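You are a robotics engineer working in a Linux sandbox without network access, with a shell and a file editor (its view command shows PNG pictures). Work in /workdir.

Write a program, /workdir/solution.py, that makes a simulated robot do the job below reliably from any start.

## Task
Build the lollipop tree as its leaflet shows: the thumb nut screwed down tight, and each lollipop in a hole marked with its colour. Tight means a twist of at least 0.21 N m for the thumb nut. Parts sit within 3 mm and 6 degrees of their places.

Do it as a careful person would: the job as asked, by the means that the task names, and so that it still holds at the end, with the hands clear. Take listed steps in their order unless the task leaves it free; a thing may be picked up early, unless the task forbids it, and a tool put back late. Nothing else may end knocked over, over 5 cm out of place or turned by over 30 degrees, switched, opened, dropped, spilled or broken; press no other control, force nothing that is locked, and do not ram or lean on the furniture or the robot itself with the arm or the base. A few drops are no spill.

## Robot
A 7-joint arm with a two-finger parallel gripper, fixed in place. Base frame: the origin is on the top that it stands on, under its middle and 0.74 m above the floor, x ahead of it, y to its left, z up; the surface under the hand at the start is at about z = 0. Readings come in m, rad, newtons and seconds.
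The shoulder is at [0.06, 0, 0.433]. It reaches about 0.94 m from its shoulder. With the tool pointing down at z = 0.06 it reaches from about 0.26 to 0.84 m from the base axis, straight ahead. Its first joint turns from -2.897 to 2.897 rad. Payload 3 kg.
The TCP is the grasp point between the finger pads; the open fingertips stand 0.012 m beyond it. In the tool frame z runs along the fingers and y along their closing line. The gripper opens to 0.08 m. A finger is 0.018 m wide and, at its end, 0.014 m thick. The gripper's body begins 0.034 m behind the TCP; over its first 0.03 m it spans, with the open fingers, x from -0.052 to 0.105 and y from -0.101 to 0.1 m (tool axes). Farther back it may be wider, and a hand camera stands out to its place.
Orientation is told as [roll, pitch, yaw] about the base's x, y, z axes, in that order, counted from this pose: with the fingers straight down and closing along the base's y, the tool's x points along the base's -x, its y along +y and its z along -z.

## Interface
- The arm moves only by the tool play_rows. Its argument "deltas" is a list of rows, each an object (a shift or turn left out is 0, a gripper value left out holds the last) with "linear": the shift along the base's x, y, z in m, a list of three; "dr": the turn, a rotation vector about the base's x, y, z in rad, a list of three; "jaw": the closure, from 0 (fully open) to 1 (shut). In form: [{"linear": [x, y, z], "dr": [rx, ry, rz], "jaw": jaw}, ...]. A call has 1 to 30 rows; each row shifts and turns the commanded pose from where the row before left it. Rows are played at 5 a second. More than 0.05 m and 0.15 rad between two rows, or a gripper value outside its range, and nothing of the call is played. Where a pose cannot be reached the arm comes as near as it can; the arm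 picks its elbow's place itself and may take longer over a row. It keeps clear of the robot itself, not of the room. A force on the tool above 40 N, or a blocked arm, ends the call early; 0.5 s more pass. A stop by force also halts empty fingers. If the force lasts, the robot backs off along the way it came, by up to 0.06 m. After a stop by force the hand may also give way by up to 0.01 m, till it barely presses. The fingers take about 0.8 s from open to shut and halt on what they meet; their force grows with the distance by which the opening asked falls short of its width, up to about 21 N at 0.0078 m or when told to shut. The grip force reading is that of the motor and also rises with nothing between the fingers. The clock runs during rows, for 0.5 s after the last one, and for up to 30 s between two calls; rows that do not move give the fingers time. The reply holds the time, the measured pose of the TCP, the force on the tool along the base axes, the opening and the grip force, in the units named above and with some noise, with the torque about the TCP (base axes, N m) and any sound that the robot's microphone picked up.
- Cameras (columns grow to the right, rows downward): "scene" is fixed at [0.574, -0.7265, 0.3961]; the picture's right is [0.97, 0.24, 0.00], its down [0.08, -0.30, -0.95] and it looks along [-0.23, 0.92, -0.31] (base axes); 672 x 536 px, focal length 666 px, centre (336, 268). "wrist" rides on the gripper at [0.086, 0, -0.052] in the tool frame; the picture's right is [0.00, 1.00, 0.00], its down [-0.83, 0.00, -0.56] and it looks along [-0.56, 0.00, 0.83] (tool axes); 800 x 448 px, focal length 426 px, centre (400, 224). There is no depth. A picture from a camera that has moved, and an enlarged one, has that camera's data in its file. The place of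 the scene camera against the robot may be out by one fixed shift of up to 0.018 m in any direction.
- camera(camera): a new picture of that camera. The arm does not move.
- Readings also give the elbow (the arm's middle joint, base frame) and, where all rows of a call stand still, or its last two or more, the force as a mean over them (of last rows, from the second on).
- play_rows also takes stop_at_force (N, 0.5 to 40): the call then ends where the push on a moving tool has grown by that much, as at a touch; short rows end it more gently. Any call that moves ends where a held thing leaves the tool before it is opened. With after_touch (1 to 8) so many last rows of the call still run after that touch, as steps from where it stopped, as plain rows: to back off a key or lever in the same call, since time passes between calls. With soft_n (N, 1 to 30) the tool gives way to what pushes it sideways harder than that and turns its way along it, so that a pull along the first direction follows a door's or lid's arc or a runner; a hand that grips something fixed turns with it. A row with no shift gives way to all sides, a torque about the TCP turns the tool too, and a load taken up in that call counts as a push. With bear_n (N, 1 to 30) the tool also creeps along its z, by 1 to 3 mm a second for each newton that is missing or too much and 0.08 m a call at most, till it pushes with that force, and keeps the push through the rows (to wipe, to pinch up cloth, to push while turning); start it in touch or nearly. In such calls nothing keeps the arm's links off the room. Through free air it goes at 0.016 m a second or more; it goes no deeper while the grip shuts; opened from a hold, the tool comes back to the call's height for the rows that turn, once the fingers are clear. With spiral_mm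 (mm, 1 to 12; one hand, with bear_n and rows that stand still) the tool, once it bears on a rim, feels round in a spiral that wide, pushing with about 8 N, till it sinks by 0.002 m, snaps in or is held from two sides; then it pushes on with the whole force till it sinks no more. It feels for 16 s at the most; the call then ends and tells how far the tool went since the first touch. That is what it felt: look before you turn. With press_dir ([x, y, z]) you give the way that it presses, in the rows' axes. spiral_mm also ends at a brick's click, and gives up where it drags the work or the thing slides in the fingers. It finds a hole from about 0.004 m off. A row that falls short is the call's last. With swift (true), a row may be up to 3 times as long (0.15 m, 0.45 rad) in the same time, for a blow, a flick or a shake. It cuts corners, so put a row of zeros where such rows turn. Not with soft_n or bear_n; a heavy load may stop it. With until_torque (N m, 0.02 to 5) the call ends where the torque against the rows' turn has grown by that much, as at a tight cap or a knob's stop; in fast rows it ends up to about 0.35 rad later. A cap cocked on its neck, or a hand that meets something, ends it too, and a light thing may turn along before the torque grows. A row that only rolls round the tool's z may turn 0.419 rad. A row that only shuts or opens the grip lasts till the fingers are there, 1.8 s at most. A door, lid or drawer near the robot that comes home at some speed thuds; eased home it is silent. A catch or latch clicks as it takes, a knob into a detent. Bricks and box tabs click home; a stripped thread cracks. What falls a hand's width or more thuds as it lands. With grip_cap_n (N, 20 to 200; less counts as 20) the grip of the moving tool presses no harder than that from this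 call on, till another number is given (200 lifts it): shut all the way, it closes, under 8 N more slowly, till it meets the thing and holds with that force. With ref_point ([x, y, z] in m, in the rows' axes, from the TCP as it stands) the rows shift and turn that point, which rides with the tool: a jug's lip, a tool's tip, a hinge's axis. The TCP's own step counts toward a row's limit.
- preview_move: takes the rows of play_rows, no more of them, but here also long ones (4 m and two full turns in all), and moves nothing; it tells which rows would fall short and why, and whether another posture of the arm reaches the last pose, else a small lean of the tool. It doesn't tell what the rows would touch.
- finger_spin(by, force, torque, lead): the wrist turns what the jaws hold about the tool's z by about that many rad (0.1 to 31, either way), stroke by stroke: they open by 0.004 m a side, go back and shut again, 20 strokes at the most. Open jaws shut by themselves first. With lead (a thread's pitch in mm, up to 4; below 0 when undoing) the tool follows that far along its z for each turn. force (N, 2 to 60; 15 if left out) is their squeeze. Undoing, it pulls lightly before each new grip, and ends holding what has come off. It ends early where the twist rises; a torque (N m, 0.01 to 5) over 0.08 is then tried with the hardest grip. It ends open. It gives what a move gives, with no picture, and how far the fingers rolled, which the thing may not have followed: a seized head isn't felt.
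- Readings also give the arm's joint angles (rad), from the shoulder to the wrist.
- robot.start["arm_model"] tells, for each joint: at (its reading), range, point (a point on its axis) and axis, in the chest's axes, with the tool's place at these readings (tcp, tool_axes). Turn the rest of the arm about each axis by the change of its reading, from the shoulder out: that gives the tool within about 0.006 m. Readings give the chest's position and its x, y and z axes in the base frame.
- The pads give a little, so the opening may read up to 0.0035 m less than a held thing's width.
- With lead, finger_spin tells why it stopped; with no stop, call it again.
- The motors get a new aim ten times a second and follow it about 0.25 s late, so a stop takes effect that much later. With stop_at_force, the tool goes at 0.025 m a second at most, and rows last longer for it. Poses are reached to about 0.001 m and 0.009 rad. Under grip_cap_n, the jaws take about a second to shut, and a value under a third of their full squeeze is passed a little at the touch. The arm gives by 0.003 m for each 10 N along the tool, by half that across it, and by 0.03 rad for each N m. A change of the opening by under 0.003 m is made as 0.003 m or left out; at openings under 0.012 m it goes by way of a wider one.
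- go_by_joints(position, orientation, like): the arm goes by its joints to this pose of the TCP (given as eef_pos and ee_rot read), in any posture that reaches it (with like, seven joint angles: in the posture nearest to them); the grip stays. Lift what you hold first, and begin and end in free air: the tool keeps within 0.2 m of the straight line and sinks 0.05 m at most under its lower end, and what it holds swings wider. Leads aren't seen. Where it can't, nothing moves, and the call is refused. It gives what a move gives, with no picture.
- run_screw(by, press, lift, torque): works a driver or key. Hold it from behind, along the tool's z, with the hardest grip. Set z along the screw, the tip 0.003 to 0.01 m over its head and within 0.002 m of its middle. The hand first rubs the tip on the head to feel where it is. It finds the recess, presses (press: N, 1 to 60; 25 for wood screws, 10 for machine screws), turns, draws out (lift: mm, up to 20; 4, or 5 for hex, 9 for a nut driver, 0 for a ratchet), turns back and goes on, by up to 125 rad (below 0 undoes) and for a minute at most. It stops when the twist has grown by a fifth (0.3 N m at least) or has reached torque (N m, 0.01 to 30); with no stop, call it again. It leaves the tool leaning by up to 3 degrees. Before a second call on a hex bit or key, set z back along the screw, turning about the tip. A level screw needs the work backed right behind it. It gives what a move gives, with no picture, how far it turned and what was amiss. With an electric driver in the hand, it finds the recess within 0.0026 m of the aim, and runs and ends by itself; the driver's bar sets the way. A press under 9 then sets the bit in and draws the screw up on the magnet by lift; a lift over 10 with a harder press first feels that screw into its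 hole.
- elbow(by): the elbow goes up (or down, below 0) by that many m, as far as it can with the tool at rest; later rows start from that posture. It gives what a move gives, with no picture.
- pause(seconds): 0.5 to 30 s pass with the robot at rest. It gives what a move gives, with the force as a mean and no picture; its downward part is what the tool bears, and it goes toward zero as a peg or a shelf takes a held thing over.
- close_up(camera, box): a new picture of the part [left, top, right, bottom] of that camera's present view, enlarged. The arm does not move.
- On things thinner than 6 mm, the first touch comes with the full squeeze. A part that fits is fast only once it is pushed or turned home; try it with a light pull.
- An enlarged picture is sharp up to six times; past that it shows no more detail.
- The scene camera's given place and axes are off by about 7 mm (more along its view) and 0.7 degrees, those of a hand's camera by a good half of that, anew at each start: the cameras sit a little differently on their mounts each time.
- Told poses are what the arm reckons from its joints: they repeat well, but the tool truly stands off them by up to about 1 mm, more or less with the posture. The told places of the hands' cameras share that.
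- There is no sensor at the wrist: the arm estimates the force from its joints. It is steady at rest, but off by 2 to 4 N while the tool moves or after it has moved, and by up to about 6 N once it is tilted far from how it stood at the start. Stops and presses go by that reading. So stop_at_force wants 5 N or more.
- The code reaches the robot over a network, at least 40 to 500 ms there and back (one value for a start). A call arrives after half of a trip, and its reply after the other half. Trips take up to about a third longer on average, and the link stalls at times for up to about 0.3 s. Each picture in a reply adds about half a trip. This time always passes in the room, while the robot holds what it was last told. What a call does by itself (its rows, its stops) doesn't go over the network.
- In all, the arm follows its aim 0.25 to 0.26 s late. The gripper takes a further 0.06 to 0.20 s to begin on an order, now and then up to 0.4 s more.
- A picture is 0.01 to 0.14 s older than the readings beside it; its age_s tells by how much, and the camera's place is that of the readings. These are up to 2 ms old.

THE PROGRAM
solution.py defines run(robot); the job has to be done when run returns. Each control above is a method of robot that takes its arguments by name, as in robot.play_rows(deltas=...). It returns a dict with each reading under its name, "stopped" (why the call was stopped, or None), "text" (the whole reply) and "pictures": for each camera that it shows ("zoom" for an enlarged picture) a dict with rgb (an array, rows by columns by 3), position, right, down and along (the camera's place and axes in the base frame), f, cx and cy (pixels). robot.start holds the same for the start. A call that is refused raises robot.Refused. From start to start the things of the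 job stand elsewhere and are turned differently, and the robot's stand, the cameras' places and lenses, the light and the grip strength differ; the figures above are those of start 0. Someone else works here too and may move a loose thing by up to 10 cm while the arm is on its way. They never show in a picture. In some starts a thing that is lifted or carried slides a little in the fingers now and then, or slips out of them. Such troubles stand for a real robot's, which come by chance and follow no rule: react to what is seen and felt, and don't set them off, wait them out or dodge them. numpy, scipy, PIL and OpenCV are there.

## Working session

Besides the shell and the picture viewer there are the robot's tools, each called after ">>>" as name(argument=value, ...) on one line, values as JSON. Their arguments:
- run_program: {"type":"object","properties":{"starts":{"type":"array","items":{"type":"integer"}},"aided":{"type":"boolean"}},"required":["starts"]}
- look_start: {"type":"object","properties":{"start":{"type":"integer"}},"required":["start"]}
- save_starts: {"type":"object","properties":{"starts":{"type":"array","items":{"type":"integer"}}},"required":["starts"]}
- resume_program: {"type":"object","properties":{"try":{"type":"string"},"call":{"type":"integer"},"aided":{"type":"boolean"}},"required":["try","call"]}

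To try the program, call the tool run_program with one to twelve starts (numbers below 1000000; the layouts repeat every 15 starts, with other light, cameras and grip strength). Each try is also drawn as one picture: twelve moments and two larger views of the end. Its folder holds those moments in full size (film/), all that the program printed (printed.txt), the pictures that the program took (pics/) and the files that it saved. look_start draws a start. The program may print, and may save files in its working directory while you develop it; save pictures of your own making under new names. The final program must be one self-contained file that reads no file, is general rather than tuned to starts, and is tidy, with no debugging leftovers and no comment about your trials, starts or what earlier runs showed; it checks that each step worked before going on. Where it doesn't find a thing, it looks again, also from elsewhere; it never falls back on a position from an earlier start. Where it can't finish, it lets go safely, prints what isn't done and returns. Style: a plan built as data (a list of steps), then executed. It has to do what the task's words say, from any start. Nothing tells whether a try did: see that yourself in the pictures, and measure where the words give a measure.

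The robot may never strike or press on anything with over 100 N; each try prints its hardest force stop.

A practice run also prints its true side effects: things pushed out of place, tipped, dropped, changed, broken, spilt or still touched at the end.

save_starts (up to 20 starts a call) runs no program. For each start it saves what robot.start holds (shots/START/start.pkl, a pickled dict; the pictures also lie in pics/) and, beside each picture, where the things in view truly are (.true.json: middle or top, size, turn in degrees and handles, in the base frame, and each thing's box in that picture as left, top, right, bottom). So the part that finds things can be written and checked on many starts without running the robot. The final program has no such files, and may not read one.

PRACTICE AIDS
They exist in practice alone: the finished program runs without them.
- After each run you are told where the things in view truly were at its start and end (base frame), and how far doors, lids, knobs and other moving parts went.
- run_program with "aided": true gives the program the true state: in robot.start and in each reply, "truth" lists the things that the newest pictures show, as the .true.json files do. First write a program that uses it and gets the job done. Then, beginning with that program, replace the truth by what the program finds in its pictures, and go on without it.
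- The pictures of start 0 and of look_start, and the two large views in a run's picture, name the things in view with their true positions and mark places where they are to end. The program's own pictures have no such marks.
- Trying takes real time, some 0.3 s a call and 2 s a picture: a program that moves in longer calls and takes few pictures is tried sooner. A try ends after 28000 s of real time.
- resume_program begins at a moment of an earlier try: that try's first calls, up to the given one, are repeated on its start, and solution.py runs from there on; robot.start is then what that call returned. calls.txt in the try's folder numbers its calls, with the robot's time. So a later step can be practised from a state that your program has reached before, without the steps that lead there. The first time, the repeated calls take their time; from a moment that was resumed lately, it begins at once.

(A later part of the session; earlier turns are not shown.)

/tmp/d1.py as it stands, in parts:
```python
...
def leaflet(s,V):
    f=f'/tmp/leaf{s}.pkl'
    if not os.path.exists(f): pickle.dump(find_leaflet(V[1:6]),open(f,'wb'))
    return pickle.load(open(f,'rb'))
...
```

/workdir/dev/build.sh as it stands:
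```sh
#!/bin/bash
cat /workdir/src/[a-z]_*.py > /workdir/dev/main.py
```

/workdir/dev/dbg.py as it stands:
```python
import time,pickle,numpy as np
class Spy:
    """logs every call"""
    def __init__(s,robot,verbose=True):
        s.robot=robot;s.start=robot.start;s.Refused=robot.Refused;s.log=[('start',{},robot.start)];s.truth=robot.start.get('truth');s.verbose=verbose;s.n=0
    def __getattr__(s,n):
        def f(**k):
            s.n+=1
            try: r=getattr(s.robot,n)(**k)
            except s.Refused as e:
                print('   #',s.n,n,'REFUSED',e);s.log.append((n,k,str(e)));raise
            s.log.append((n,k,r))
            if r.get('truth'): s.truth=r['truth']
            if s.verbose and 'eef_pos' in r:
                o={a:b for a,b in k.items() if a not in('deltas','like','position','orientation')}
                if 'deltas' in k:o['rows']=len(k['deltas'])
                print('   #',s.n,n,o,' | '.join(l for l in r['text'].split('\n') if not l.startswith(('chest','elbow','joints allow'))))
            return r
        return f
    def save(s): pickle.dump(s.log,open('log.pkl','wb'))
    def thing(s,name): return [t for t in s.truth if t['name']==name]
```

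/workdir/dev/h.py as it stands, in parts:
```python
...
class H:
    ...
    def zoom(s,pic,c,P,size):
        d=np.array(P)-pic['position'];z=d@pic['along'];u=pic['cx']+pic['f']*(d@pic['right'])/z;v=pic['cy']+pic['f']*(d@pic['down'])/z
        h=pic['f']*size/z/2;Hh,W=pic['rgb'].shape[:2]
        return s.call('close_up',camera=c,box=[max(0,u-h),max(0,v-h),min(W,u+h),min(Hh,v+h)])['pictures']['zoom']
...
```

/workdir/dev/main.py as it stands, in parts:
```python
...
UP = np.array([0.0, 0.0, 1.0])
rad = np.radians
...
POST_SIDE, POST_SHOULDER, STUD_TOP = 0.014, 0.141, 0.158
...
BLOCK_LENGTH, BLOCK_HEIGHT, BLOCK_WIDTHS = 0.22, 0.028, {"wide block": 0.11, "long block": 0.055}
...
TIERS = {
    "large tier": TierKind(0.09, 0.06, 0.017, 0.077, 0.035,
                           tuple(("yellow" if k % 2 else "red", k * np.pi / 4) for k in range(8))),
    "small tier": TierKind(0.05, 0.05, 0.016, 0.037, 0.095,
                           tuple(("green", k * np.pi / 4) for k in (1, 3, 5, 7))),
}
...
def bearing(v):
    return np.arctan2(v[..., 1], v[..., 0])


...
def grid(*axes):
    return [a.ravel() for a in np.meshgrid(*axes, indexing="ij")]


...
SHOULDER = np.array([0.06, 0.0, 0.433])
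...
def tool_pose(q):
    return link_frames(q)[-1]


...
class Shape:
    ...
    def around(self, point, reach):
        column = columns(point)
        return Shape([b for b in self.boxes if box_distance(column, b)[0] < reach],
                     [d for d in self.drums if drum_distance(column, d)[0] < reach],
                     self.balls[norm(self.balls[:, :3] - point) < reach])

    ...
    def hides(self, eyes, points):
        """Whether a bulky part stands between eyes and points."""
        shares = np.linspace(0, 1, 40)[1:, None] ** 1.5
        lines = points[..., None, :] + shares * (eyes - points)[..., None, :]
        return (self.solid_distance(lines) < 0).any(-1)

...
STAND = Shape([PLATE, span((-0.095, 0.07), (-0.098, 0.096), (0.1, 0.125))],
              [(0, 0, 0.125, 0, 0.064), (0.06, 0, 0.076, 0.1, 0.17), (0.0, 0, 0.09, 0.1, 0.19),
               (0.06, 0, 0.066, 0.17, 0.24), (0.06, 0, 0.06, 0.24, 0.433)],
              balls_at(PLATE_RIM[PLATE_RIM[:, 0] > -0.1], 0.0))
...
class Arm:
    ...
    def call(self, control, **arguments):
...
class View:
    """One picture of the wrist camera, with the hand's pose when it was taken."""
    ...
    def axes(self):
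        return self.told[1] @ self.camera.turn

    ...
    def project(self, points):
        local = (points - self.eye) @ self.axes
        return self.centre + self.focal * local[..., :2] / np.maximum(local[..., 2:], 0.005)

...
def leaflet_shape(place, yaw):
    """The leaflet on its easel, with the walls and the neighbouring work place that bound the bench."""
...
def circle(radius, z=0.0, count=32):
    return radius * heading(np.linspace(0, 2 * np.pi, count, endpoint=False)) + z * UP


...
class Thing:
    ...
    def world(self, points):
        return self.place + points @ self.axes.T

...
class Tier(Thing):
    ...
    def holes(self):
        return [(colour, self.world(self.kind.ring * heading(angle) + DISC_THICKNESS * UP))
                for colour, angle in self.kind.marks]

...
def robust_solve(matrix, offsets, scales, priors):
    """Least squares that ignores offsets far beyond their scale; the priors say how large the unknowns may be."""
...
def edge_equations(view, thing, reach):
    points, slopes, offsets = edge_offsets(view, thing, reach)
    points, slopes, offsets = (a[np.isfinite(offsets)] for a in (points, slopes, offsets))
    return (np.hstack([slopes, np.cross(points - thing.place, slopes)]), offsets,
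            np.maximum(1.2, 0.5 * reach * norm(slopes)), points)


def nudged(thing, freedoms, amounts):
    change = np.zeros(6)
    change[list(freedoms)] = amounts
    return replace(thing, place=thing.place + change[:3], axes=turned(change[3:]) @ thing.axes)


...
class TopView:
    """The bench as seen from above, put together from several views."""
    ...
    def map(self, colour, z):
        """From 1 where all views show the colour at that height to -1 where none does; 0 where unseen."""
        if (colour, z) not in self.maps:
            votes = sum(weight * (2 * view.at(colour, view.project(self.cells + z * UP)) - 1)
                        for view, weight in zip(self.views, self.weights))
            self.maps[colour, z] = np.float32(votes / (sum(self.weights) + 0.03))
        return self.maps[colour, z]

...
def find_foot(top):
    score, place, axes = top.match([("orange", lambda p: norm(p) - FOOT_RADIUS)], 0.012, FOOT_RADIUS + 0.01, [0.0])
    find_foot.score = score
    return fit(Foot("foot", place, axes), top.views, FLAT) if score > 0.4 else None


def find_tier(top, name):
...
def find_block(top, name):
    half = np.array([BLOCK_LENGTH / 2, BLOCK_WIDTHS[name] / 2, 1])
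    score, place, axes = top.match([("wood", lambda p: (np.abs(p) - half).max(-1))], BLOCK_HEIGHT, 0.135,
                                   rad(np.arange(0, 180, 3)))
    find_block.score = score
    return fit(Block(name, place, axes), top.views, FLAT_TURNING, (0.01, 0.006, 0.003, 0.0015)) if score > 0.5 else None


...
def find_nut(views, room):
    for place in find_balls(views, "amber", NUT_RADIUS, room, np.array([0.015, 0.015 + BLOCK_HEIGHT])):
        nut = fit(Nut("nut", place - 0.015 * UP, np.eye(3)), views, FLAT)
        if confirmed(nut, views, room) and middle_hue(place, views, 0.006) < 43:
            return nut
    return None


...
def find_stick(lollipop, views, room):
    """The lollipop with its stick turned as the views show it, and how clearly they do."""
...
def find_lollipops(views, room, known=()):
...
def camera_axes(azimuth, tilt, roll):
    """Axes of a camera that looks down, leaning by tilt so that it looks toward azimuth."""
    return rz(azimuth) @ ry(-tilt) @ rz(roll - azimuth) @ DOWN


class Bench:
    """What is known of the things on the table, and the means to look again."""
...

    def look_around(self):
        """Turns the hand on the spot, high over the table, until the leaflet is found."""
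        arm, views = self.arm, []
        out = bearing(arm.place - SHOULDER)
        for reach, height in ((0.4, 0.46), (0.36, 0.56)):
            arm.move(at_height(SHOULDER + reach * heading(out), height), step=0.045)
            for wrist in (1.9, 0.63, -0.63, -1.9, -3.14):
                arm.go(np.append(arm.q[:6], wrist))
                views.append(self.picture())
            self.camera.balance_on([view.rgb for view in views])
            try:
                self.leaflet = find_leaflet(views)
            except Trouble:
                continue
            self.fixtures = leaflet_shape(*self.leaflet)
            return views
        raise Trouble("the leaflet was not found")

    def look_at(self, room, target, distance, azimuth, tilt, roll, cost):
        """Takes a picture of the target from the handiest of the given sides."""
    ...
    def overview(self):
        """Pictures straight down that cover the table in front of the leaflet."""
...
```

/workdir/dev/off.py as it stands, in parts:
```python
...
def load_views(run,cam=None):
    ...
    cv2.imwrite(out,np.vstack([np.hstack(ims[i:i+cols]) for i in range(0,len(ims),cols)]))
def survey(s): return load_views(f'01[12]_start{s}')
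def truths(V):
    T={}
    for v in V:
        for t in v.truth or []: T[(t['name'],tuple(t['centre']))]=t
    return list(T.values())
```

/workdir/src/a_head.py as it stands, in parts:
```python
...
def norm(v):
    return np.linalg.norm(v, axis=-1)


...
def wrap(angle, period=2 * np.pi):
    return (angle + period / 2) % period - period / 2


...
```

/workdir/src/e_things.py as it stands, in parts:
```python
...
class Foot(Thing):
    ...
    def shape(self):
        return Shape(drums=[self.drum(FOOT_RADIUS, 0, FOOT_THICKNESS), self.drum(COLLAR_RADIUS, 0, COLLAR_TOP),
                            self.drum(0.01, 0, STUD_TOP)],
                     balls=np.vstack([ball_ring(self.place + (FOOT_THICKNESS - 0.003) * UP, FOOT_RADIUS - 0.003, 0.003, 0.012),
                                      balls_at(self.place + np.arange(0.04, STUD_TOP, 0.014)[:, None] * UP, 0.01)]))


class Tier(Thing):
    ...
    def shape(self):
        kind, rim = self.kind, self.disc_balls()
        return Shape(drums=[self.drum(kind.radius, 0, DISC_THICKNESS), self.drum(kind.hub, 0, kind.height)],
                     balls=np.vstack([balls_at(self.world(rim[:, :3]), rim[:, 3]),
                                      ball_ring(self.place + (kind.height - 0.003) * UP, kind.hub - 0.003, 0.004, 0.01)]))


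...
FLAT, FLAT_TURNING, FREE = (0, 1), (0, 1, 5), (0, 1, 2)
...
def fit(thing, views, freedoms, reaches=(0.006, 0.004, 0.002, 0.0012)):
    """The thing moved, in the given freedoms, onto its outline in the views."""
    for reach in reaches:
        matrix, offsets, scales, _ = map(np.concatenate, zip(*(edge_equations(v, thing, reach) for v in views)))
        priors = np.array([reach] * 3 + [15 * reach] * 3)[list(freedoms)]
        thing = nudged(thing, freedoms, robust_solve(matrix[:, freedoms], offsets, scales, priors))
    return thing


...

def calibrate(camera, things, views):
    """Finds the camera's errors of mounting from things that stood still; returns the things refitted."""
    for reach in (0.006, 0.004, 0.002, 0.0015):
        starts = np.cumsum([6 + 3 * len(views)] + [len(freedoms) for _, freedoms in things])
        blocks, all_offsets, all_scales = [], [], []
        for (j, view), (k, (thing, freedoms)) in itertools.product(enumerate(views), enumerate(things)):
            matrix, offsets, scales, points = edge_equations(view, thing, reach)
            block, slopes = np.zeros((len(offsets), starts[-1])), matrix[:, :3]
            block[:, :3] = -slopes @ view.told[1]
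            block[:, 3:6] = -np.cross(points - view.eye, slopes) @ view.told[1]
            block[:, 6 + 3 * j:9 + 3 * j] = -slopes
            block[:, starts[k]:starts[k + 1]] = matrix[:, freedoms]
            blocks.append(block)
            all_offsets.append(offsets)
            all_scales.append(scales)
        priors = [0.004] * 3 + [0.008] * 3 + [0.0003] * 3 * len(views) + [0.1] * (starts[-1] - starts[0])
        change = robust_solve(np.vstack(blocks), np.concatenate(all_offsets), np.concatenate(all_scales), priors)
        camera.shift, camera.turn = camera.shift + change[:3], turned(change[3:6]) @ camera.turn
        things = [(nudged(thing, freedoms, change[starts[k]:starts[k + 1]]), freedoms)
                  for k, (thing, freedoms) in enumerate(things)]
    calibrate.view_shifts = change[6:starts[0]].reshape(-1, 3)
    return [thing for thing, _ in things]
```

```bash
cd /workdir; python - <<'E'
p='src/e_things.py';s=open(p).read()
s=s.replace('''def calibrate(camera, things, views):''','''def calibrate(camera, things, views, reaches):''').replace("    for reach in (0.006, 0.004, 0.002, 0.0015):\n        starts","    for reach in reaches:\n        starts")
open(p,'w').write(s)
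E
dev/build.sh
cat > /tmp/d2.py <<'E'
import sys; sys.path.insert(0,'/tmp')
from d1 import *
def process(s):
    cam,V=survey(s);T=truths(V);L=leaflet(s,V);fx=leaflet_shape(*L)+STAND;V=V[1:]
    top=TopView(V,L,fx)
    big=[(find_foot(top),FLAT)]+[(find_block(top,n),FLAT_TURNING) for n in BLOCK_WIDTHS]
    calibrate(cam,big,V,(0.02,0.012,0.006,0.003))
    c1=cam.shift*1e3,np.degrees(Rotation.from_matrix(cam.turn).as_rotvec())*10
    top=TopView(V,L,fx)
    foot=find_foot(top);sc=[find_foot.score];tiers=[];blocks=[]
    for n in TIERS: tiers.append(find_tier(top,n));sc.append(find_tier.score)
    for n in BLOCK_WIDTHS: blocks.append(find_block(top,n));sc.append(find_block.score)
    things=[x for x in [foot]+tiers+blocks if x]
    room=sum((x.shape() for x in things),fx)
    P=find_lollipops(V,room)
    r=calibrate(cam,[(t,FLAT_TURNING) for t in tiers]+[(p,FREE) for p in P],V,(0.003,0.002,0.0015))
    tiers=r[:2];foot=fit(foot,V,FLAT);P=[find_stick(p,V,room) for p in r[2:]];cl=[p[1] for p in P];P=[p[0] for p in P]
    nut=find_nut(V,room)
    def err(x,name):
        t=[t for t in T if name in t['name']][0];return '%s'%((x.place[:2]-t['centre'][:2])*1e3)+(' %.1f'%np.degrees(wrap(x.yaw-rad(t['yaw']),np.pi/2)) if 'tier' in x.name else '') if x else 'MISSING'
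    print(s,np.array(sc)*100,'foot',err(foot,'foot'),'tiers',err(tiers[0],'large'),err(tiers[1],'small'),'nut',err(nut,'nut'),len(P),'cal',*c1,cam.shift*1e3,np.degrees(Rotation.from_matrix(cam.turn).as_rotvec())*10,'vs %.2f'%(calibrate.view_shifts.std()*1e3))
    e=[min(norm(p.place+.0335*p.stick-t['centre']) for t in T if t['name']==p.name+' lollipop')*1e3 for p in P]
    print('   err',np.array(e),'z',np.array([p.place[2]*1e3 for p in P]),'clear',np.array(cl)*10)
    return cam,V,T,L,foot,tiers,blocks,nut,P
if __name__=='__main__':
  for s in map(int,sys.argv[1:]): process(s)
E
python /tmp/d2.py 0 1 2 3 4 5 6 7 8 9 10 11 12 13 14
```

```text
0 [95.4 72.4 50.4 75.4 79.4] foot [-0.7 -1.1] tiers [-1.  -1.3] -0.4 [-0.8 -1.7] -0.5 nut [-0.8 -0.8] 12 cal [-2.2  1.6 -2.3] [ 0.6  5.1 -2.5] [-1.8  0.2 -3. ] [-1.5  4.5 -2.6] vs 0.43
   err [2.  1.4 1.3 1.6 1.6 1.2 1.5 2.2 1.9 1.6 1.4 1.1] z [12.1 11.2 11.9 12.  12.3 11.6 11.6 11.4 11.3 12.2 11.7 11.8] clear [8.4 6.5 7.2 6.4 7.  7.2 5.1 6.9 6.  7.8 6.8 7.9]
1 [89.5 70.  55.8 67.1 76.7] foot [0.2 2.7] tiers [-0.6  2. ] -0.1 [0.4 2.1] 0.0 nut [0.  1.9] 12 cal [-0.7 -2.5  2.7] [ 1.3  0.8 -1.8] [-1.9 -2.7  3.2] [ 1.2  2.2 -2. ] vs 0.29
   err [2.2 2.8 1.7 1.8 1.3 3.  2.9 2.8 1.9 3.1 1.9 2.4] z [10.6 10.7 11.  12.5 12.3 10.4 10.9 10.2 10.6 10.6 12.  10. ] clear [7.7 8.1 8.1 6.8 8.7 7.5 5.9 6.3 6.6 3.4 8.3 6.8]
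2 [93.9 77.6 63.1 76.7 85.6] foot [ 0.6 -0.3] tiers [0.3 0.2] -0.4 [0.6 0.9] 0.1 nut [1.5 0.7] 12 cal [-2.5 -0.1 -4.7] [-0.3 -0.9 -6.3] [-2.7  0.  -4.3] [-0.3 -0.8 -6. ] vs 0.52
   err [0.7 2.1 1.2 1.2 0.8 0.8 1.7 1.1 1.6 1.1 1.  1.2] z [11.6 10.6 11.5 12.1 11.1 10.9 10.5 12.5 11.3 11.4 11.6 10.7] clear [8.2 7.8 7.4 7.2 5.6 8.4 7.7 7.5 7.4 5.8 7.2 7. ]
3 [93.4 86.6 62.6 68.4 66.9] foot [ 0.9 -1.8] tiers [ 1.7 -1.7] -0.3 [ 1.3 -1.8] -0.3 nut [ 1.6 -1.3] 12 cal [ 3.4 -3.1 -0.4] [0.9 1.5 4.5] [ 2.9 -2.7 -0.7] [1.2 1.8 4.6] vs 0.18
   err [2.2 2.2 1.9 2.1 2.9 2.6 2.1 3.3 2.3 2.3 2.1 2.1] z [11.7 12.  11.7 13.1 12.2 11.8 11.8 11.7 11.8 11.9 11.8 11.8] clear [7.3 7.6 8.2 8.7 5.1 8.1 8.4 6.9 7.3 8.1 7.8 8. ]
4 [94.6 72.1 69.8 72.1 77. ] foot [0.5 0.8] tiers [0.3 0.6] 0.3 [-0.2  0.9] -0.2 nut [-0.2  1.2] 12 cal [2.5 3.6 1.4] [-0.4  0.7 -7. ] [3.4 3.9 1.9] [-0.2 -0.5 -6.5] vs 0.26
   err [0.8 1.7 2.3 1.  0.9 1.  2.  0.3 1.4 1.5 1.2 1.3] z [11.3 11.1 11.5 11.9 10.9 11.1 10.9 11.6 11.2 12.1 11.7 10.9] clear [7.4 8.6 7.3 8.1 7.  8.7 7.2 7.9 5.7 6.6 8.1 8.5]
5 [93.  83.9 57.9 72.6 71.1] foot [-0.6  1.2] tiers [-1.1  1.1] -0.4 [-0.3  1.1] -0.2 nut [-0.6  1.4] 12 cal [-0.7  4.9  2.8] [-2.6  4.2  0.3] [0.6 5.3 2.5] [-1.9  2.6  0.4] vs 0.24
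   err [1.5 1.5 1.7 2.  2.  1.7 1.4 1.9 2.4 2.  1.3 2.5] z [11.  11.3 10.6 11.4 11.3 10.1 10.7 11.1 11.  10.5 10.8 11.6] clear [6.9 7.6 5.2 8.4 6.7 7.4 7.9 8.4 5.2 8.2 7.9 7.8]
6 [91.5 79.1 60.7 67.9 65.5] foot [ 2.5 -0.7] tiers [ 2.1 -0.3] 0.7 [ 2.3 -0.7] 0.5 nut [ 2.8 -0.3] 12 cal [ 0.7 -3.3 12.2] [-4.1 -0.7 -1. ] [-0.9 -2.9 10.8] [-4.   0.8 -1.5] vs 0.26
   err [3.4 3.5 3.5 3.1 3.4 4.5 1.7 3.4 3.4 2.4 3.3 3.1] z [12.9 12.7 13.6 11.5 11.8 14.  11.  13.  11.8 11.4 12.4 12.1] clear [6.1 8.2 7.2 3.2 6.4 8.1 7.7 7.2 8.4 8.5 8.1 7.7]
7 [94.6 72.2 51.2 72.4 73.8] foot [-1.   0.2] tiers [-0.4  0.2] -0.3 [ 0.3 -0.1] -0.5 nut [0.6 0.7] 12 cal [-4.4 -0.3  6.4] [2.9 4.3 2.7] [-3.5 -0.1  6.9] [2.9 3.6 2.3] vs 0.36
   err [0.8 1.3 0.8 1.1 0.9 1.  1.1 1.  1.  1.3 1.2 1. ] z [11.5 10.9 11.5 11.7 10.9 11.  10.6 11.7 12.  10.7 11.1 11.2] clear [8.3 8.6 5.3 8.6 7.1 7.3 8.7 7.7 8.3 8.6 8.6 6.6]
8 [92.  74.1 65.3 71.3 82.6] foot [ 0.6 -1.8] tiers [ 1. -1.] 0.4 [ 0.8 -1.2] 0.4 nut [ 0.3 -0.3] 12 cal [ 1.7 -0.4 -0.5] [-0.5 -2.2  2.5] [ 1.6  0.2 -0.5] [ 0.2 -2.1  2.1] vs 0.26
   err [1.3 1.5 1.7 1.3 2.4 1.5 1.9 1.5 2.3 1.8 2.  2.3] z [11.7 11.5 11.7 11.5 11.  11.1 11.4 11.3 11.6 10.9 11.8 11.9] clear [5.6 8.3 8.5 7.7 7.6 7.5 8.  8.  6.9 5.8 7.7 7.4]
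9 [87.6 75.6 56.2 68.7 68.3] foot [-1.6  0.4] tiers [-0.8  0.3] 0.1 [-1.5  0.5] 0.1 nut [-1.6  1.1] 12 cal [-0.8 -1.4 -1.6] [ 1.9  0.1 -1.5] [-1.7 -1.7 -1.7] [ 1.5  0.7 -1.2] vs 0.48
   err [2.3 0.7 2.6 1.4 2.1 1.8 1.9 2.5 3.1 1.5 2.2 3. ] z [12.  12.1 10.8 12.1 10.8 11.7 11.8 10.7 10.8 10.9 11.6 11.6] clear [7.  7.8 8.1 8.1 7.9 8.4 7.7 6.7 2.4 7.1 8.1 7.7]
10 [93.2 79.2 52.6 74.9 78.5] foot [ 0.5 -1.2] tiers [-0.1 -0.8] 0.3 [-0.4 -0.9] 0.1 nut [-1.  -1.2] 12 cal [-4.5 -1.4 -2.9] [1.4 2.2 3.3] [-3.9 -1.5 -3. ] [1.4 1.6 3.3] vs 0.23
   err [0.9 0.8 1.2 0.2 0.3 1.3 1.7 1.2 1.4 1.6 1.4 1.8] z [12.  11.6 11.6 12.1 11.  11.2 11.5 12.4 12.1 12.1 11.9 11.9] clear [5.1 5.8 6.3 5.1 7.3 7.8 8.  4.2 7.3 8.2 8.7 8. ]
11 [91.2 78.5 76.  65.4 65.7] foot [-1.3 -1.8] tiers [-0.9 -1.6] -0.3 [-1.6 -1.1] 0.4 nut [-0.5 -1.5] 12 cal [ 1.4  1.5 -0.1] [-7.4 -0.   2.3] [1.1 2.8 0.5] [-5.8  0.2  2.5] vs 0.28
   err [2.4 2.3 2.6 2.3 2.9 3.  2.7 3.2 2.9 3.4 3.3 3.5] z [11.9 11.6 12.2 10.6 11.6 11.6 11.4 10.4 11.7 11.3 12.1 40.3] clear [7.2 7.7 6.9 8.3 8.5 7.5 7.4 8.5 7.9 7.7 3.3 6.4]
12 [94.2 79.2 56.3 74.5 69.3] foot [-0.2  1.6] tiers [-0.6  1. ] -0.2 [-0.3  0.6] -0.4 nut [-0.9  0.7] 12 cal [ 3.7 -1.   1.3] [ 0.1 -3.9 -2.7] [ 2.5 -1.   0.9] [-0.2 -2.7 -2.8] vs 0.30
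   err [1.  1.2 1.3 1.2 0.7 1.  1.4 1.  0.8 0.8 1.3 1.1] z [11.9 11.4 12.8 11.3 11.8 12.1 12.  11.7 11.3 11.8 11.1 12.3] clear [8.1 7.3 8.3 8.3 6.5 6.8 8.6 8.7 8.4 7.8 7.6 8.3]
13 [94.8 73.7 62.8 70.8 63.7] foot [-1.6  1. ] tiers [-1.   0.8] 0.5 [-0.8  0.6] 0.6 nut [-0.4  1.9] 12 cal [-0.9 -0.5  5.3] [ 2.4 -4.9 -1.5] [-1.1 -1.   4.8] [ 1.6 -4.9 -1.2] vs 0.40
   err [1.7 1.9 1.7 1.9 1.5 1.3 1.7 1.3 2.4 1.7 2.  1.5] z [11.2 11.5 12.8 12.4 11.9 10.7 10.5 11.1 10.9 10.9 10.3 11.3] clear [8.2 8.5 8.  6.3 7.4 6.6 7.9 8.3 5.6 7.6 8.2 8.4]
14 [86.8 70.5 66.7 69.3 78.9] foot [0.5 0.3] tiers [0.4 0.2] 0.3 [ 0.4 -0. ] 0.2 nut [-1.   0.8] 12 cal [ 0.5  2.  -3.8] [0.4 5.5 1.4] [ 1.  -0.2 -3.9] [-1.8  5.3  1.1] vs 0.38
   err [ 1.4 65.4  0.8  0.7  0.8  1.1  0.5  1.1  1.   0.5  0.4  1.2] z [12.5 84.4 12.1 12.  12.6 11.5 12.3 11.4 12.3 11.6 12.2 11.3] clear [ 8.3 -0.5  8.2  7.2  7.8  6.3  8.6  4.9  8.   8.4  7.8  7.4]
```

```bash
cd /workdir; cat > /tmp/d3.py <<'E'
import sys,io,contextlib; sys.path.insert(0,'/tmp')
from d2 import *
for s in range(15):
    f=f'/tmp/res{s}.pkl'
    if not os.path.exists(f):
        with contextlib.redirect_stdout(io.StringIO()): r=process(s)
        pickle.dump((r[0],)+r[2:],open(f,'wb'))
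def load(s):
    cam,T,L,foot,tiers,blocks,nut,P=pickle.load(open(f'/tmp/res{s}.pkl','rb'))
    _,V=load_views(f'01[12]_start{s}',cam);return cam,V[1:],T,L,foot,tiers,blocks,nut,P
def ba(cam,V,things,lens,vp=.0003):
    starts=np.cumsum([8+3*len(V)]+[len(f) for _,f in things]);B=[];O=[];S=[]
    for (j,view),(k,(thing,fr)) in itertools.product(enumerate(V),enumerate(things)):
        m,o,sc,pts=edge_equations(view,thing,.004)
        b=np.zeros((len(o),starts[-1]));sl=m[:,:3]
        b[:,:3]=-sl@view.told[1];b[:,3:6]=-np.cross(pts-view.eye,sl)@view.told[1]
        loc=(pts-view.eye)@view.axes;n=(sl@view.axes)[:,:2]*loc[:,2:]/view.focal;xy=loc[:,:2]/loc[:,2:]
        b[:,6]=view.focal*(xy*n).sum(1);b[:,7]=b[:,6]*(xy**2).sum(1)
        b[:,8+3*j:11+3*j]=-sl;b[:,starts[k]:starts[k+1]]=m[:,fr];B.append(b);O.append(o);S.append(sc*0+1.2)
    B,O,S=np.vstack(B),np.concatenate(O),np.concatenate(S)
    x=robust_solve(B,O,S,[.1]*6+[.1 if lens else 1e-9]*2+[vp]*3*len(V)+[.1]*(starts[-1]-starts[0]))
    r=O-B@x
    return x,1.48*np.median(abs(r)),x[8:starts[0]].std()*1e3,[nudged(t,f,x[starts[k]:starts[k+1]]) for k,(t,f) in enumerate(things)]
if __name__=='__main__':
  np.set_printoptions(precision=2)
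  for s in range(0,15,1):
    cam,V,T,L,foot,tiers,blocks,nut,P=load(s)
    things=[(t,FLAT_TURNING) for t in tiers]+[(p,FREE) for p in P];out=[]
    for mode in (0,1):
        if mode:
            for v in V: v.told=(v.hand[0]+v.hand[1]@np.array([.0865,.0001,-.0508]),v.told[1])
        for lens in (0,1):
            x,rms,vs,th=ba(cam,V,things,lens)
            e=np.mean([t.place[:2]-[u for u in T if u['name']==t.name][0]['centre'][:2] for t in th[:2]],0)*1e3
            out.append('rms %.2f vs %.2f e%s z%.1f'%(rms,vs,np.round(e,1),np.median([p.place[2] for p in th[2:]])*1e3)+(' f,k %s'%(x[6:8]*100) if lens else ''))
    print(s,' | '.join(out))
E
python /tmp/d3.py
```

```text
0 rms 0.45 vs 0.44 e[-1.  -1.5] z11.7 | rms 0.45 vs 0.43 e[-1.  -1.5] z11.8 f,k [-0.3   0.09] | rms 0.48 vs 0.56 e[-1.1 -0.6] z11.8 | rms 0.48 vs 0.54 e[-1.1 -0.6] z12.0 f,k [-0.38  0.1 ]
1 rms 0.48 vs 0.29 e[-0.1  2.1] z10.7 | rms 0.48 vs 0.28 e[-0.1  2.1] z10.7 f,k [-0.22  0.02] | rms 0.50 vs 0.39 e[0.2 0.9] z10.9 | rms 0.50 vs 0.37 e[0.2 0.9] z10.9 f,k [-0.23  0.07]
2 rms 0.42 vs 0.52 e[0.4 0.6] z11.3 | rms 0.42 vs 0.50 e[0.4 0.6] z11.3 f,k [-0.25 -0.02] | rms 0.43 vs 0.61 e[-0.3  0.9] z11.0 | rms 0.43 vs 0.60 e[-0.3  0.9] z11.0 f,k [-0.21 -0.  ]
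3 rms 0.40 vs 0.18 e[ 1.5 -1.7] z11.8 | rms 0.40 vs 0.17 e[ 1.5 -1.7] z11.8 f,k [-0.23  0.06] | rms 0.40 vs 0.29 e[ 1.3 -0.8] z11.8 | rms 0.40 vs 0.28 e[ 1.3 -0.8] z11.8 f,k [-0.27  0.07]
4 rms 0.39 vs 0.25 e[0.  0.8] z11.3 | rms 0.39 vs 0.24 e[0.  0.8] z11.3 f,k [-0.12  0.07] | rms 0.40 vs 0.35 e[ 0.5 -0. ] z11.4 | rms 0.40 vs 0.33 e[ 0.5 -0. ] z11.3 f,k [-0.15  0.13]
5 rms 0.38 vs 0.25 e[-0.7  1.1] z11.0 | rms 0.38 vs 0.24 e[-0.7  1.1] z10.9 f,k [-0.13  0.04] | rms 0.40 vs 0.34 e[-0.7  0.3] z11.0 | rms 0.40 vs 0.32 e[-0.7  0.3] z11.0 f,k [-0.25  0.01]
6 rms 0.52 vs 0.26 e[ 2.2 -0.5] z12.3 | rms 0.52 vs 0.26 e[ 2.2 -0.5] z12.2 f,k [ 0.14 -0.24] | rms 0.54 vs 0.31 e[ 1.5 -0.5] z12.4 | rms 0.54 vs 0.31 e[ 1.5 -0.5] z12.4 f,k [ 0.1 -0.2]
7 rms 0.43 vs 0.37 e[-0.1  0.1] z11.2 | rms 0.42 vs 0.37 e[-0.   0.1] z11.2 f,k [-0.43  0.06] | rms 0.44 vs 0.43 e[-0.1  0.8] z11.3 | rms 0.43 vs 0.42 e[-0.   0.8] z11.4 f,k [-0.52  0.05]
8 rms 0.47 vs 0.26 e[ 0.9 -1.1] z11.5 | rms 0.47 vs 0.26 e[ 0.9 -1.1] z11.5 f,k [-0.06 -0.05] | rms 0.47 vs 0.40 e[-0.  -1.2] z11.4 | rms 0.47 vs 0.40 e[-0.  -1.3] z11.4 f,k [-0.12 -0.07]
9 rms 0.43 vs 0.48 e[-1.2  0.4] z11.6 | rms 0.42 vs 0.49 e[-1.1  0.4] z11.6 f,k [ 0.06 -0.04] | rms 0.44 vs 0.65 e[-0.3  0.7] z11.6 | rms 0.44 vs 0.65 e[-0.3  0.7] z11.6 f,k [0.02 0.01]
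10 rms 0.39 vs 0.23 e[-0.3 -0.8] z11.9 | rms 0.40 vs 0.21 e[-0.3 -0.8] z11.9 f,k [-0.28 -0.06] | rms 0.40 vs 0.32 e[-0.3  0. ] z11.8 | rms 0.40 vs 0.30 e[-0.4  0. ] z11.8 f,k [-0.31 -0.04]
11 rms 0.40 vs 0.29 e[-1.2 -1.4] z11.6 | rms 0.40 vs 0.29 e[-1.2 -1.4] z11.7 f,k [0.05 0.07] | rms 0.41 vs 0.37 e[-0.5 -1.3] z11.7 | rms 0.40 vs 0.37 e[-0.5 -1.3] z11.7 f,k [0.02 0.09]
12 rms 0.42 vs 0.30 e[-0.4  0.8] z11.8 | rms 0.41 vs 0.30 e[-0.4  0.8] z11.8 f,k [-0.13 -0.  ] | rms 0.43 vs 0.41 e[0.2 0.5] z11.6 | rms 0.43 vs 0.41 e[0.2 0.5] z11.6 f,k [-0.09 -0.04]
13 rms 0.40 vs 0.40 e[-0.9  0.7] z11.1 | rms 0.40 vs 0.40 e[-0.9  0.7] z11.0 f,k [0.04 0.03] | rms 0.42 vs 0.48 e[-0.1  1.1] z11.1 | rms 0.42 vs 0.48 e[-0.1  1.1] z11.1 f,k [-0.02 -0.01]
14 rms 0.46 vs 0.38 e[0.4 0.1] z12.1 | rms 0.46 vs 0.38 e[0.4 0.1] z12.1 f,k [0.05 0.02] | rms 0.47 vs 0.45 e[-0.  -0.2] z12.3 | rms 0.47 vs 0.45 e[-0.  -0.2] z12.3 f,k [-0.01  0.01]
```

```bash
cd /workdir; cat > /tmp/d4.py <<'E'
import sys; sys.path.insert(0,'/tmp')
from d1 import *
np.set_printoptions(precision=2)
allr=[]
for s in range(15):
    cam,V=survey(s)
    A=np.vstack([np.hstack([v.hand[1],np.eye(3)]) for v in V]);b=np.concatenate([v.told[0]-v.hand[0] for v in V])
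    x=np.linalg.lstsq(A,b,rcond=None)[0];r=(b-A@x).reshape(-1,3)
    fk=np.array([v.hand[0]-tool_pose(v.q)[0] for v in V])
    rot=np.array([Rotation.from_matrix(v.hand[1].T@v.told[1]).as_rotvec() for v in V])
    print(s,'seat',x[:3]*1e3,'const',x[3:]*1e3,'res',r.std(0)*1e3,'eef-FK',fk.mean(0)*1e3,fk.std(0)*1e3,'rot sd mrad',rot.std(0)*1e3)
    if s in(1,):
        for v in V: print('    ',v.q,(v.told[0]-v.hand[0]-v.hand[1]@[.0865,0,-.051])*1e3,(v.hand[0]-tool_pose(v.q)[0])*1e3)
E
python /tmp/d4.py
```

```text
0 seat [ 86.38   0.05 -51.73] const [ 0.11 -0.85 -0.93] res [0.17 0.18 0.2 ] eef-FK [-0.08  0.02  0.05] [0.31 0.37 0.27] rot sd mrad [1.63 1.12 0.66]
1 seat [ 86.39  -0.   -51.65] const [-0.53  1.01 -1.15] res [0.25 0.19 0.23] eef-FK [ 0.02 -0.07  0.05] [0.27 0.22 0.29] rot sd mrad [2.21 2.47 1.91]
     [-0.05 -0.26 -0.12  2.57 -0.04  0.82 -0.14] [-0.3  1.  -0.4] [-0.1  -0.29  0.03]
     [-0.08 -0.48 -0.08  2.48 -0.04  1.14  1.9 ] [-0.89  1.09 -0.8 ] [-0.16 -0.15 -0.06]
     [-0.08 -0.48 -0.09  2.48 -0.04  1.14  0.63] [-0.18  1.27 -1.03] [-0.33 -0.45  0.09]
     [-0.07 -0.48 -0.1   2.48 -0.04  1.14 -0.63] [-0.28  1.17 -0.29] [-0.06 -0.06  0.11]
     [-0.05 -0.48 -0.12  2.48 -0.05  1.14 -1.9 ] [-0.55  1.24 -0.49] [0.07 0.32 0.21]
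     [-0.01 -0.48 -0.15  2.48 -0.07  1.15 -3.12] [-0.63  0.83 -0.23] [0.15 0.15 0.77]
     [ 0.68 -0.49  0.04  2.83 -0.23  1.45 -0.85] [ 0.1   1.24 -0.9 ] [-0.22 -0.01  0.25]
     [ 0.68 -0.23 -0.2   2.55 -0.6   1.22 -0.73] [-0.83  1.28 -0.39] [ 0.09 -0.21 -0.2 ]
     [ 0.07 -0.48 -0.56  2.77 -1.15  0.88 -1.2 ] [-0.49  1.66 -0.71] [-0.11 -0.18 -0.09]
     [-0.79  0.3  -0.23  2.05 -0.73  0.38 -1.92] [-0.91  1.26 -0.71] [ 0.41  0.31 -0.51]
     [-1.51  0.04 -0.04  2.49 -0.6   0.02 -2.51] [-0.32  1.48 -0.59] [ 0.65 -0.21  0.1 ]
     [-1.51 -0.2   0.07  2.48  0.09  1.45  0.1 ] [-0.79  0.34 -0.6 ] [-0.11 -0.03 -0.11]
2 seat [ 86.32  -0.08 -51.78] const [ 0.81 -0.17 -0.6 ] res [0.23 0.22 0.26] eef-FK [-0.01  0.08 -0.07] [0.26 0.43 0.37] rot sd mrad [1.54 1.47 1.7 ]
3 seat [ 86.51  -0.08 -52.21] const [ 0.21 -1.05 -1.48] res [0.28 0.21 0.16] eef-FK [ 0.12 -0.08  0.  ] [0.34 0.33 0.41] rot sd mrad [2.31 1.53 1.25]
4 seat [ 86.43   0.05 -51.73] const [-0.39  0.95 -1.  ] res [0.12 0.27 0.17] eef-FK [-0.06  0.01  0.15] [0.28 0.36 0.37] rot sd mrad [1.89 1.09 1.64]
5 seat [ 87.    -0.   -51.77] const [-0.1   0.77 -1.14] res [0.18 0.18 0.18] eef-FK [ 0.02 -0.14  0.05] [0.34 0.29 0.33] rot sd mrad [1.56 0.85 1.35]
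6 seat [ 86.36  -0.07 -51.72] const [ 0.7  -0.02 -0.57] res [0.16 0.12 0.14] eef-FK [0.08 0.1  0.04] [0.35 0.25 0.37] rot sd mrad [3.18 1.56 1.34]
7 seat [ 86.42  -0.06 -51.84] const [-0.1  -0.79 -0.64] res [0.14 0.07 0.17] eef-FK [ 0.02  0.01 -0.09] [0.3  0.36 0.38] rot sd mrad [1.24 0.74 0.99]
8 seat [ 86.52   0.01 -52.17] const [ 0.94 -0.09 -1.17] res [0.1  0.12 0.12] eef-FK [-0.16 -0.1   0.06] [0.19 0.52 0.41] rot sd mrad [0.99 1.81 1.02]
9 seat [ 86.35  -0.02 -52.09] const [-0.89 -0.27 -1.11] res [0.2  0.18 0.18] eef-FK [-0.05 -0.07 -0.12] [0.39 0.21 0.3 ] rot sd mrad [1.22 0.55 0.91]
10 seat [ 86.4    0.09 -51.81] const [-0.13 -0.92 -1.  ] res [0.16 0.14 0.18] eef-FK [-0.02 -0.32 -0.02] [0.27 0.48 0.31] rot sd mrad [1.15 0.77 1.66]
11 seat [ 86.5   -0.02 -52.05] const [-0.78 -0.17 -1.03] res [0.17 0.19 0.16] eef-FK [-0.12  0.02 -0.08] [0.28 0.28 0.25] rot sd mrad [1.68 1.79 1.07]
12 seat [ 86.36   0.01 -51.93] const [-0.66  0.41 -0.72] res [0.2  0.22 0.25] eef-FK [-0.14 -0.14 -0.02] [0.3  0.33 0.32] rot sd mrad [1.32 1.66 1.02]
13 seat [ 86.4   -0.01 -51.78] const [-0.79 -0.48 -0.74] res [0.23 0.22 0.3 ] eef-FK [-0.12  0.14 -0.11] [0.33 0.39 0.38] rot sd mrad [1.57 2.44 1.5 ]
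14 seat [ 86.41   0.05 -51.6 ] const [ 0.57  0.37 -0.61] res [0.33 0.2  0.27] eef-FK [-0.04 -0.01 -0.05] [0.3  0.42 0.35] rot sd mrad [1.36 2.64 1.72]
```

```bash
cd /workdir; cat > /tmp/d5.py <<'E'
import sys; sys.path.insert(0,'/tmp')
from d3 import *
L=pickle.load(open('/workdir/runs/011_start0/log.pkl','rb'));print([(e[0],list(e[2].keys())) for e in L if e[0]=='camera'][0])
def ba(cam,V,things,lev,vp=.0003):
    starts=np.cumsum([11+3*len(V)]+[len(f) for _,f in things]);B=[];O=[];S=[]
    for (j,view),(k,(thing,fr)) in itertools.product(enumerate(V),enumerate(things)):
        m,o,sc,pts=edge_equations(view,thing,.004)
        b=np.zeros((len(o),starts[-1]));sl=m[:,:3]
        b[:,:3]=-sl@view.told[1];b[:,3:6]=-np.cross(pts-view.eye,sl)@view.told[1]
        b[:,6]=-sl[:,2];b[:,{'red':7,'yellow':8,'green':9}.get(thing.name,10)]=1
        b[:,11+3*j:14+3*j]=-sl;b[:,starts[k]:starts[k+1]]=m[:,fr];B.append(b);O.append(o);S.append(sc*0+1.2)
    B,O,S=np.vstack(B),np.concatenate(O),np.concatenate(S)
    x=robust_solve(B,O,S,[.1]*6+[.1 if lev else 1e-9]+[1]*4+[vp]*3*len(V)+[.1]*(starts[-1]-starts[0]))
    r=O-B@x
    return x,1.48*np.median(abs(r)),x[11:starts[0]].std()*1e3,[nudged(t,f,x[starts[k]:starts[k+1]]) for k,(t,f) in enumerate(things)]
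np.set_printoptions(precision=2)
for s in range(15):
    cam,V,T,L,foot,tiers,blocks,nut,P=load(s)
    things=[(t,FLAT_TURNING) for t in tiers]+[(p,FREE) for p in P];out=[]
    for lev in (0,1):
        x,rms,vs,th=ba(cam,V,things,lev)
        out.append('rms %.2f vs %.2f z%.1f lev %.1f dil %s sh %s'%(rms,vs,np.median([p.place[2] for p in th[2:]])*1e3,x[6]*1e3,x[7:11],(x[:3]+cam.shift)*1e3))
    print(s,' | '.join(out))
E
python /tmp/d5.py
```

```text
('camera', ['stopped', 'text', 'taken', 'truth', 'pictures'])
0 rms 0.37 vs 0.41 z11.9 lev -0.0 dil [-0.05 -0.18 -0.26 -0.39] sh [-1.68  0.3  -2.24] | rms 0.37 vs 0.37 z11.7 lev -1.4 dil [-0.05 -0.18 -0.26 -0.39] sh [-1.71  0.4  -3.34]
1 rms 0.43 vs 0.34 z11.0 lev -0.0 dil [ 0.14 -0.29 -0.24 -0.36] sh [-1.79 -3.23  3.2 ] | rms 0.43 vs 0.30 z11.0 lev -1.5 dil [ 0.14 -0.3  -0.25 -0.36] sh [-1.75 -2.98  2.07]
2 rms 0.38 vs 0.54 z11.5 lev -0.0 dil [ 0.07 -0.25 -0.2  -0.22] sh [-2.77 -0.03 -3.92] | rms 0.37 vs 0.33 z11.4 lev -3.2 dil [ 0.06 -0.26 -0.21 -0.23] sh [-2.53  0.48 -6.33]
3 rms 0.37 vs 0.18 z12.0 lev -0.0 dil [ 0.11 -0.15 -0.19 -0.1 ] sh [ 2.87 -2.73 -0.51] | rms 0.37 vs 0.18 z11.9 lev -0.4 dil [ 0.11 -0.15 -0.19 -0.1 ] sh [ 2.89 -2.67 -0.84]
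4 rms 0.38 vs 0.29 z11.3 lev -0.0 dil [ 0.09 -0.09 -0.19 -0.13] sh [3.38 3.75 2.21] | rms 0.37 vs 0.26 z11.2 lev -1.0 dil [ 0.09 -0.09 -0.19 -0.13] sh [3.37 3.85 1.39]
5 rms 0.35 vs 0.24 z11.1 lev -0.0 dil [ 0.06 -0.19 -0.18 -0.22] sh [0.61 5.38 2.89] | rms 0.35 vs 0.16 z11.1 lev -1.9 dil [ 0.05 -0.2  -0.2  -0.24] sh [0.58 5.65 1.66]
6 rms 0.43 vs 0.29 z12.4 lev -0.0 dil [ 0.2  -0.12 -0.36 -0.39] sh [-0.81 -3.25 11.38] | rms 0.42 vs 0.26 z12.4 lev -1.2 dil [ 0.19 -0.12 -0.36 -0.39] sh [-0.78 -3.09 10.43]
7 rms 0.39 vs 0.35 z11.5 lev -0.0 dil [ 0.06 -0.15 -0.25 -0.17] sh [-3.5  -0.25  7.22] | rms 0.38 vs 0.25 z10.9 lev -2.3 dil [ 0.06 -0.15 -0.25 -0.18] sh [-3.42 -0.16  5.43]
8 rms 0.40 vs 0.25 z11.5 lev -0.0 dil [ 0.05 -0.2  -0.32 -0.35] sh [1.67 0.47 0.05] | rms 0.39 vs 0.14 z11.5 lev -1.8 dil [ 0.05 -0.21 -0.33 -0.35] sh [ 1.73  0.82 -1.38]
9 rms 0.41 vs 0.48 z11.7 lev -0.0 dil [ 0.01 -0.19 -0.24 -0.16] sh [-1.6  -1.75 -1.33] | rms 0.41 vs 0.29 z11.5 lev -2.6 dil [ 0.01 -0.2  -0.25 -0.16] sh [-1.51 -1.44 -3.57]
10 rms 0.36 vs 0.22 z12.0 lev -0.0 dil [ 0.06 -0.19 -0.19 -0.06] sh [-3.83 -1.57 -2.8 ] | rms 0.36 vs 0.16 z12.0 lev -1.3 dil [ 0.05 -0.2  -0.2  -0.07] sh [-3.75 -1.36 -3.73]
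11 rms 0.38 vs 0.32 z12.0 lev -0.0 dil [ 0.08 -0.17 -0.31 -0.04] sh [1.14 2.77 0.63] | rms 0.38 vs 0.32 z11.9 lev -0.5 dil [ 0.08 -0.17 -0.31 -0.05] sh [1.14 2.8  0.28]
12 rms 0.39 vs 0.30 z11.7 lev -0.0 dil [ 0.16  0.04 -0.14 -0.18] sh [ 2.5  -0.9   1.03] | rms 0.39 vs 0.15 z11.6 lev -2.2 dil [ 0.15  0.04 -0.14 -0.19] sh [ 2.49 -0.68 -0.7 ]
13 rms 0.37 vs 0.41 z11.3 lev -0.0 dil [ 0.06 -0.08 -0.23 -0.16] sh [-1.07 -0.96  5.08] | rms 0.37 vs 0.29 z11.2 lev -2.2 dil [ 0.05 -0.09 -0.24 -0.16] sh [-1.03 -0.64  3.34]
14 rms 0.40 vs 0.41 z12.0 lev -0.0 dil [ 0.1  -0.18 -0.26 -0.36] sh [ 0.94 -0.47 -3.53] | rms 0.39 vs 0.25 z11.7 lev -2.8 dil [ 0.1  -0.19 -0.26 -0.37] sh [ 0.97 -0.31 -5.74]
```

```bash
cd /workdir; python - <<'E'
p='src/g_bench.py';s=open(p).read()
s+='''
    def inspect(self, points, room, count=2, distances=(0.2, 0.25, 0.32)):
        """Close pictures of some points, each from another side."""
        target, views, sights = points.mean(0), [], []
        distance, azimuth, tilt, roll = grid(distances, rad(np.arange(0, 360, 30)), rad([6, 20, 32, 45]),
                                             rad(np.arange(0, 360, 45)))
        sight = camera_axes(azimuth, tilt, roll)[..., 2]
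        eyes = (target - distance[:, None] * sight)[::8, None]
        hidden = np.repeat((room + STAND).around(target, 0.3).hides(eyes, points).mean(1), 8)
        cost = 4 * (distance - distances[0]) + 0.6 * tilt + 3 * hidden + 0.2 * np.abs(wrap(roll - bearing(target - SHOULDER)))
        for _ in range(count):
            alike = sum(4 * np.maximum(0, 1 - norm(sight - other) / 0.55) for other in sights)
            views.append(self.look_at(room, target, distance, azimuth, tilt, roll, cost + alike))
            sights.append(views[-1].axes[:, 2])
        return views
'''
s=s.replace('''    def look_around(self):''','''    def zoom(self, view, points):
        """An enlarged picture of the part of the present view that holds the points."""
        pixels = view.project(points)
        half = np.maximum((np.ptp(pixels, axis=0) / view.size).max() / 2, 1 / 12).clip(0, 0.5) * view.size
        middle = np.clip((pixels.min(0) + pixels.max(0)) / 2, half, view.size - half)
        box = [int(v) for v in np.concatenate([middle - half, middle + half])]
        picture = self.arm.call("close_up", camera="wrist", box=box)["pictures"]["zoom"]
        return View(self.camera, picture, view.hand, view.gap)

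    def look_around(self):''')
open(p,'w').write(s)
E
dev/build.sh
cat > solution.py <<'E'
import sys; sys.path.insert(0,'/workdir/dev')
from main import *
from dbg import Spy
import traceback,pickle
def run(robot):
    spy=Spy(robot,False)
    try: test(spy)
    except Exception: traceback.print_exc(file=sys.stdout)
    spy.save()
def test(spy):
    b=Bench(spy);cam=b.camera
    V=b.look_around();V+=b.overview();fx=b.fixtures+STAND
    top=TopView(V,b.leaflet,fx)
    calibrate(cam,[(find_foot(top),FLAT)]+[(find_block(top,n),FLAT_TURNING) for n in BLOCK_WIDTHS],V,(0.02,0.012,0.006,0.003))
    top=TopView(V,b.leaflet,fx)
    foot=find_foot(top);tiers=[find_tier(top,n) for n in TIERS];blocks=[find_block(top,n) for n in BLOCK_WIDTHS]
    room=sum((x.shape() for x in [foot]+tiers+blocks),b.fixtures)
    P=find_lollipops(V,room+STAND)
    r=calibrate(cam,[(t,FLAT_TURNING) for t in tiers]+[(p,FREE) for p in P],V,(0.003,0.002,0.0015))
    tiers=r[:2];foot=fit(foot,V,FLAT);P=[find_stick(p,V,room)[0] for p in r[2:]];nut=find_nut(V,room)
    pickle.dump((cam,None,b.leaflet,foot,tiers,blocks,nut,P),open('res.pkl','wb'))
    room=sum((x.shape() for x in P+[nut]),room)
    azimuth,tilt,roll,d=grid([0.],[0.],rad(np.arange(0,360,20)),[.15,.18,.22])
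    v=b.look_at(room,foot.place+POST_SHOULDER*UP,d,azimuth,tilt,roll,5*d)
    b.zoom(v,foot.world(circle(.016,POST_SHOULDER)))
    b.inspect(foot.world(circle(.06,.02,8)),room,2,(.25,.3))
    for t in tiers: b.inspect(np.array([h+.002*UP for _,h in t.holes()]),room,3)
    v=b.inspect(nut.place[None]+.03*UP,room)
    b.zoom(v[-1],nut.world(circle(.03,.013)))
    for p in sorted(P,key=lambda p:p.clearness if hasattr(p,'clearness') else -p.place[2])[:4]: b.inspect(np.array([p.place,p.tip+.002*UP]),room)
    print(spy.n)
E
```

```text
(no output)
```

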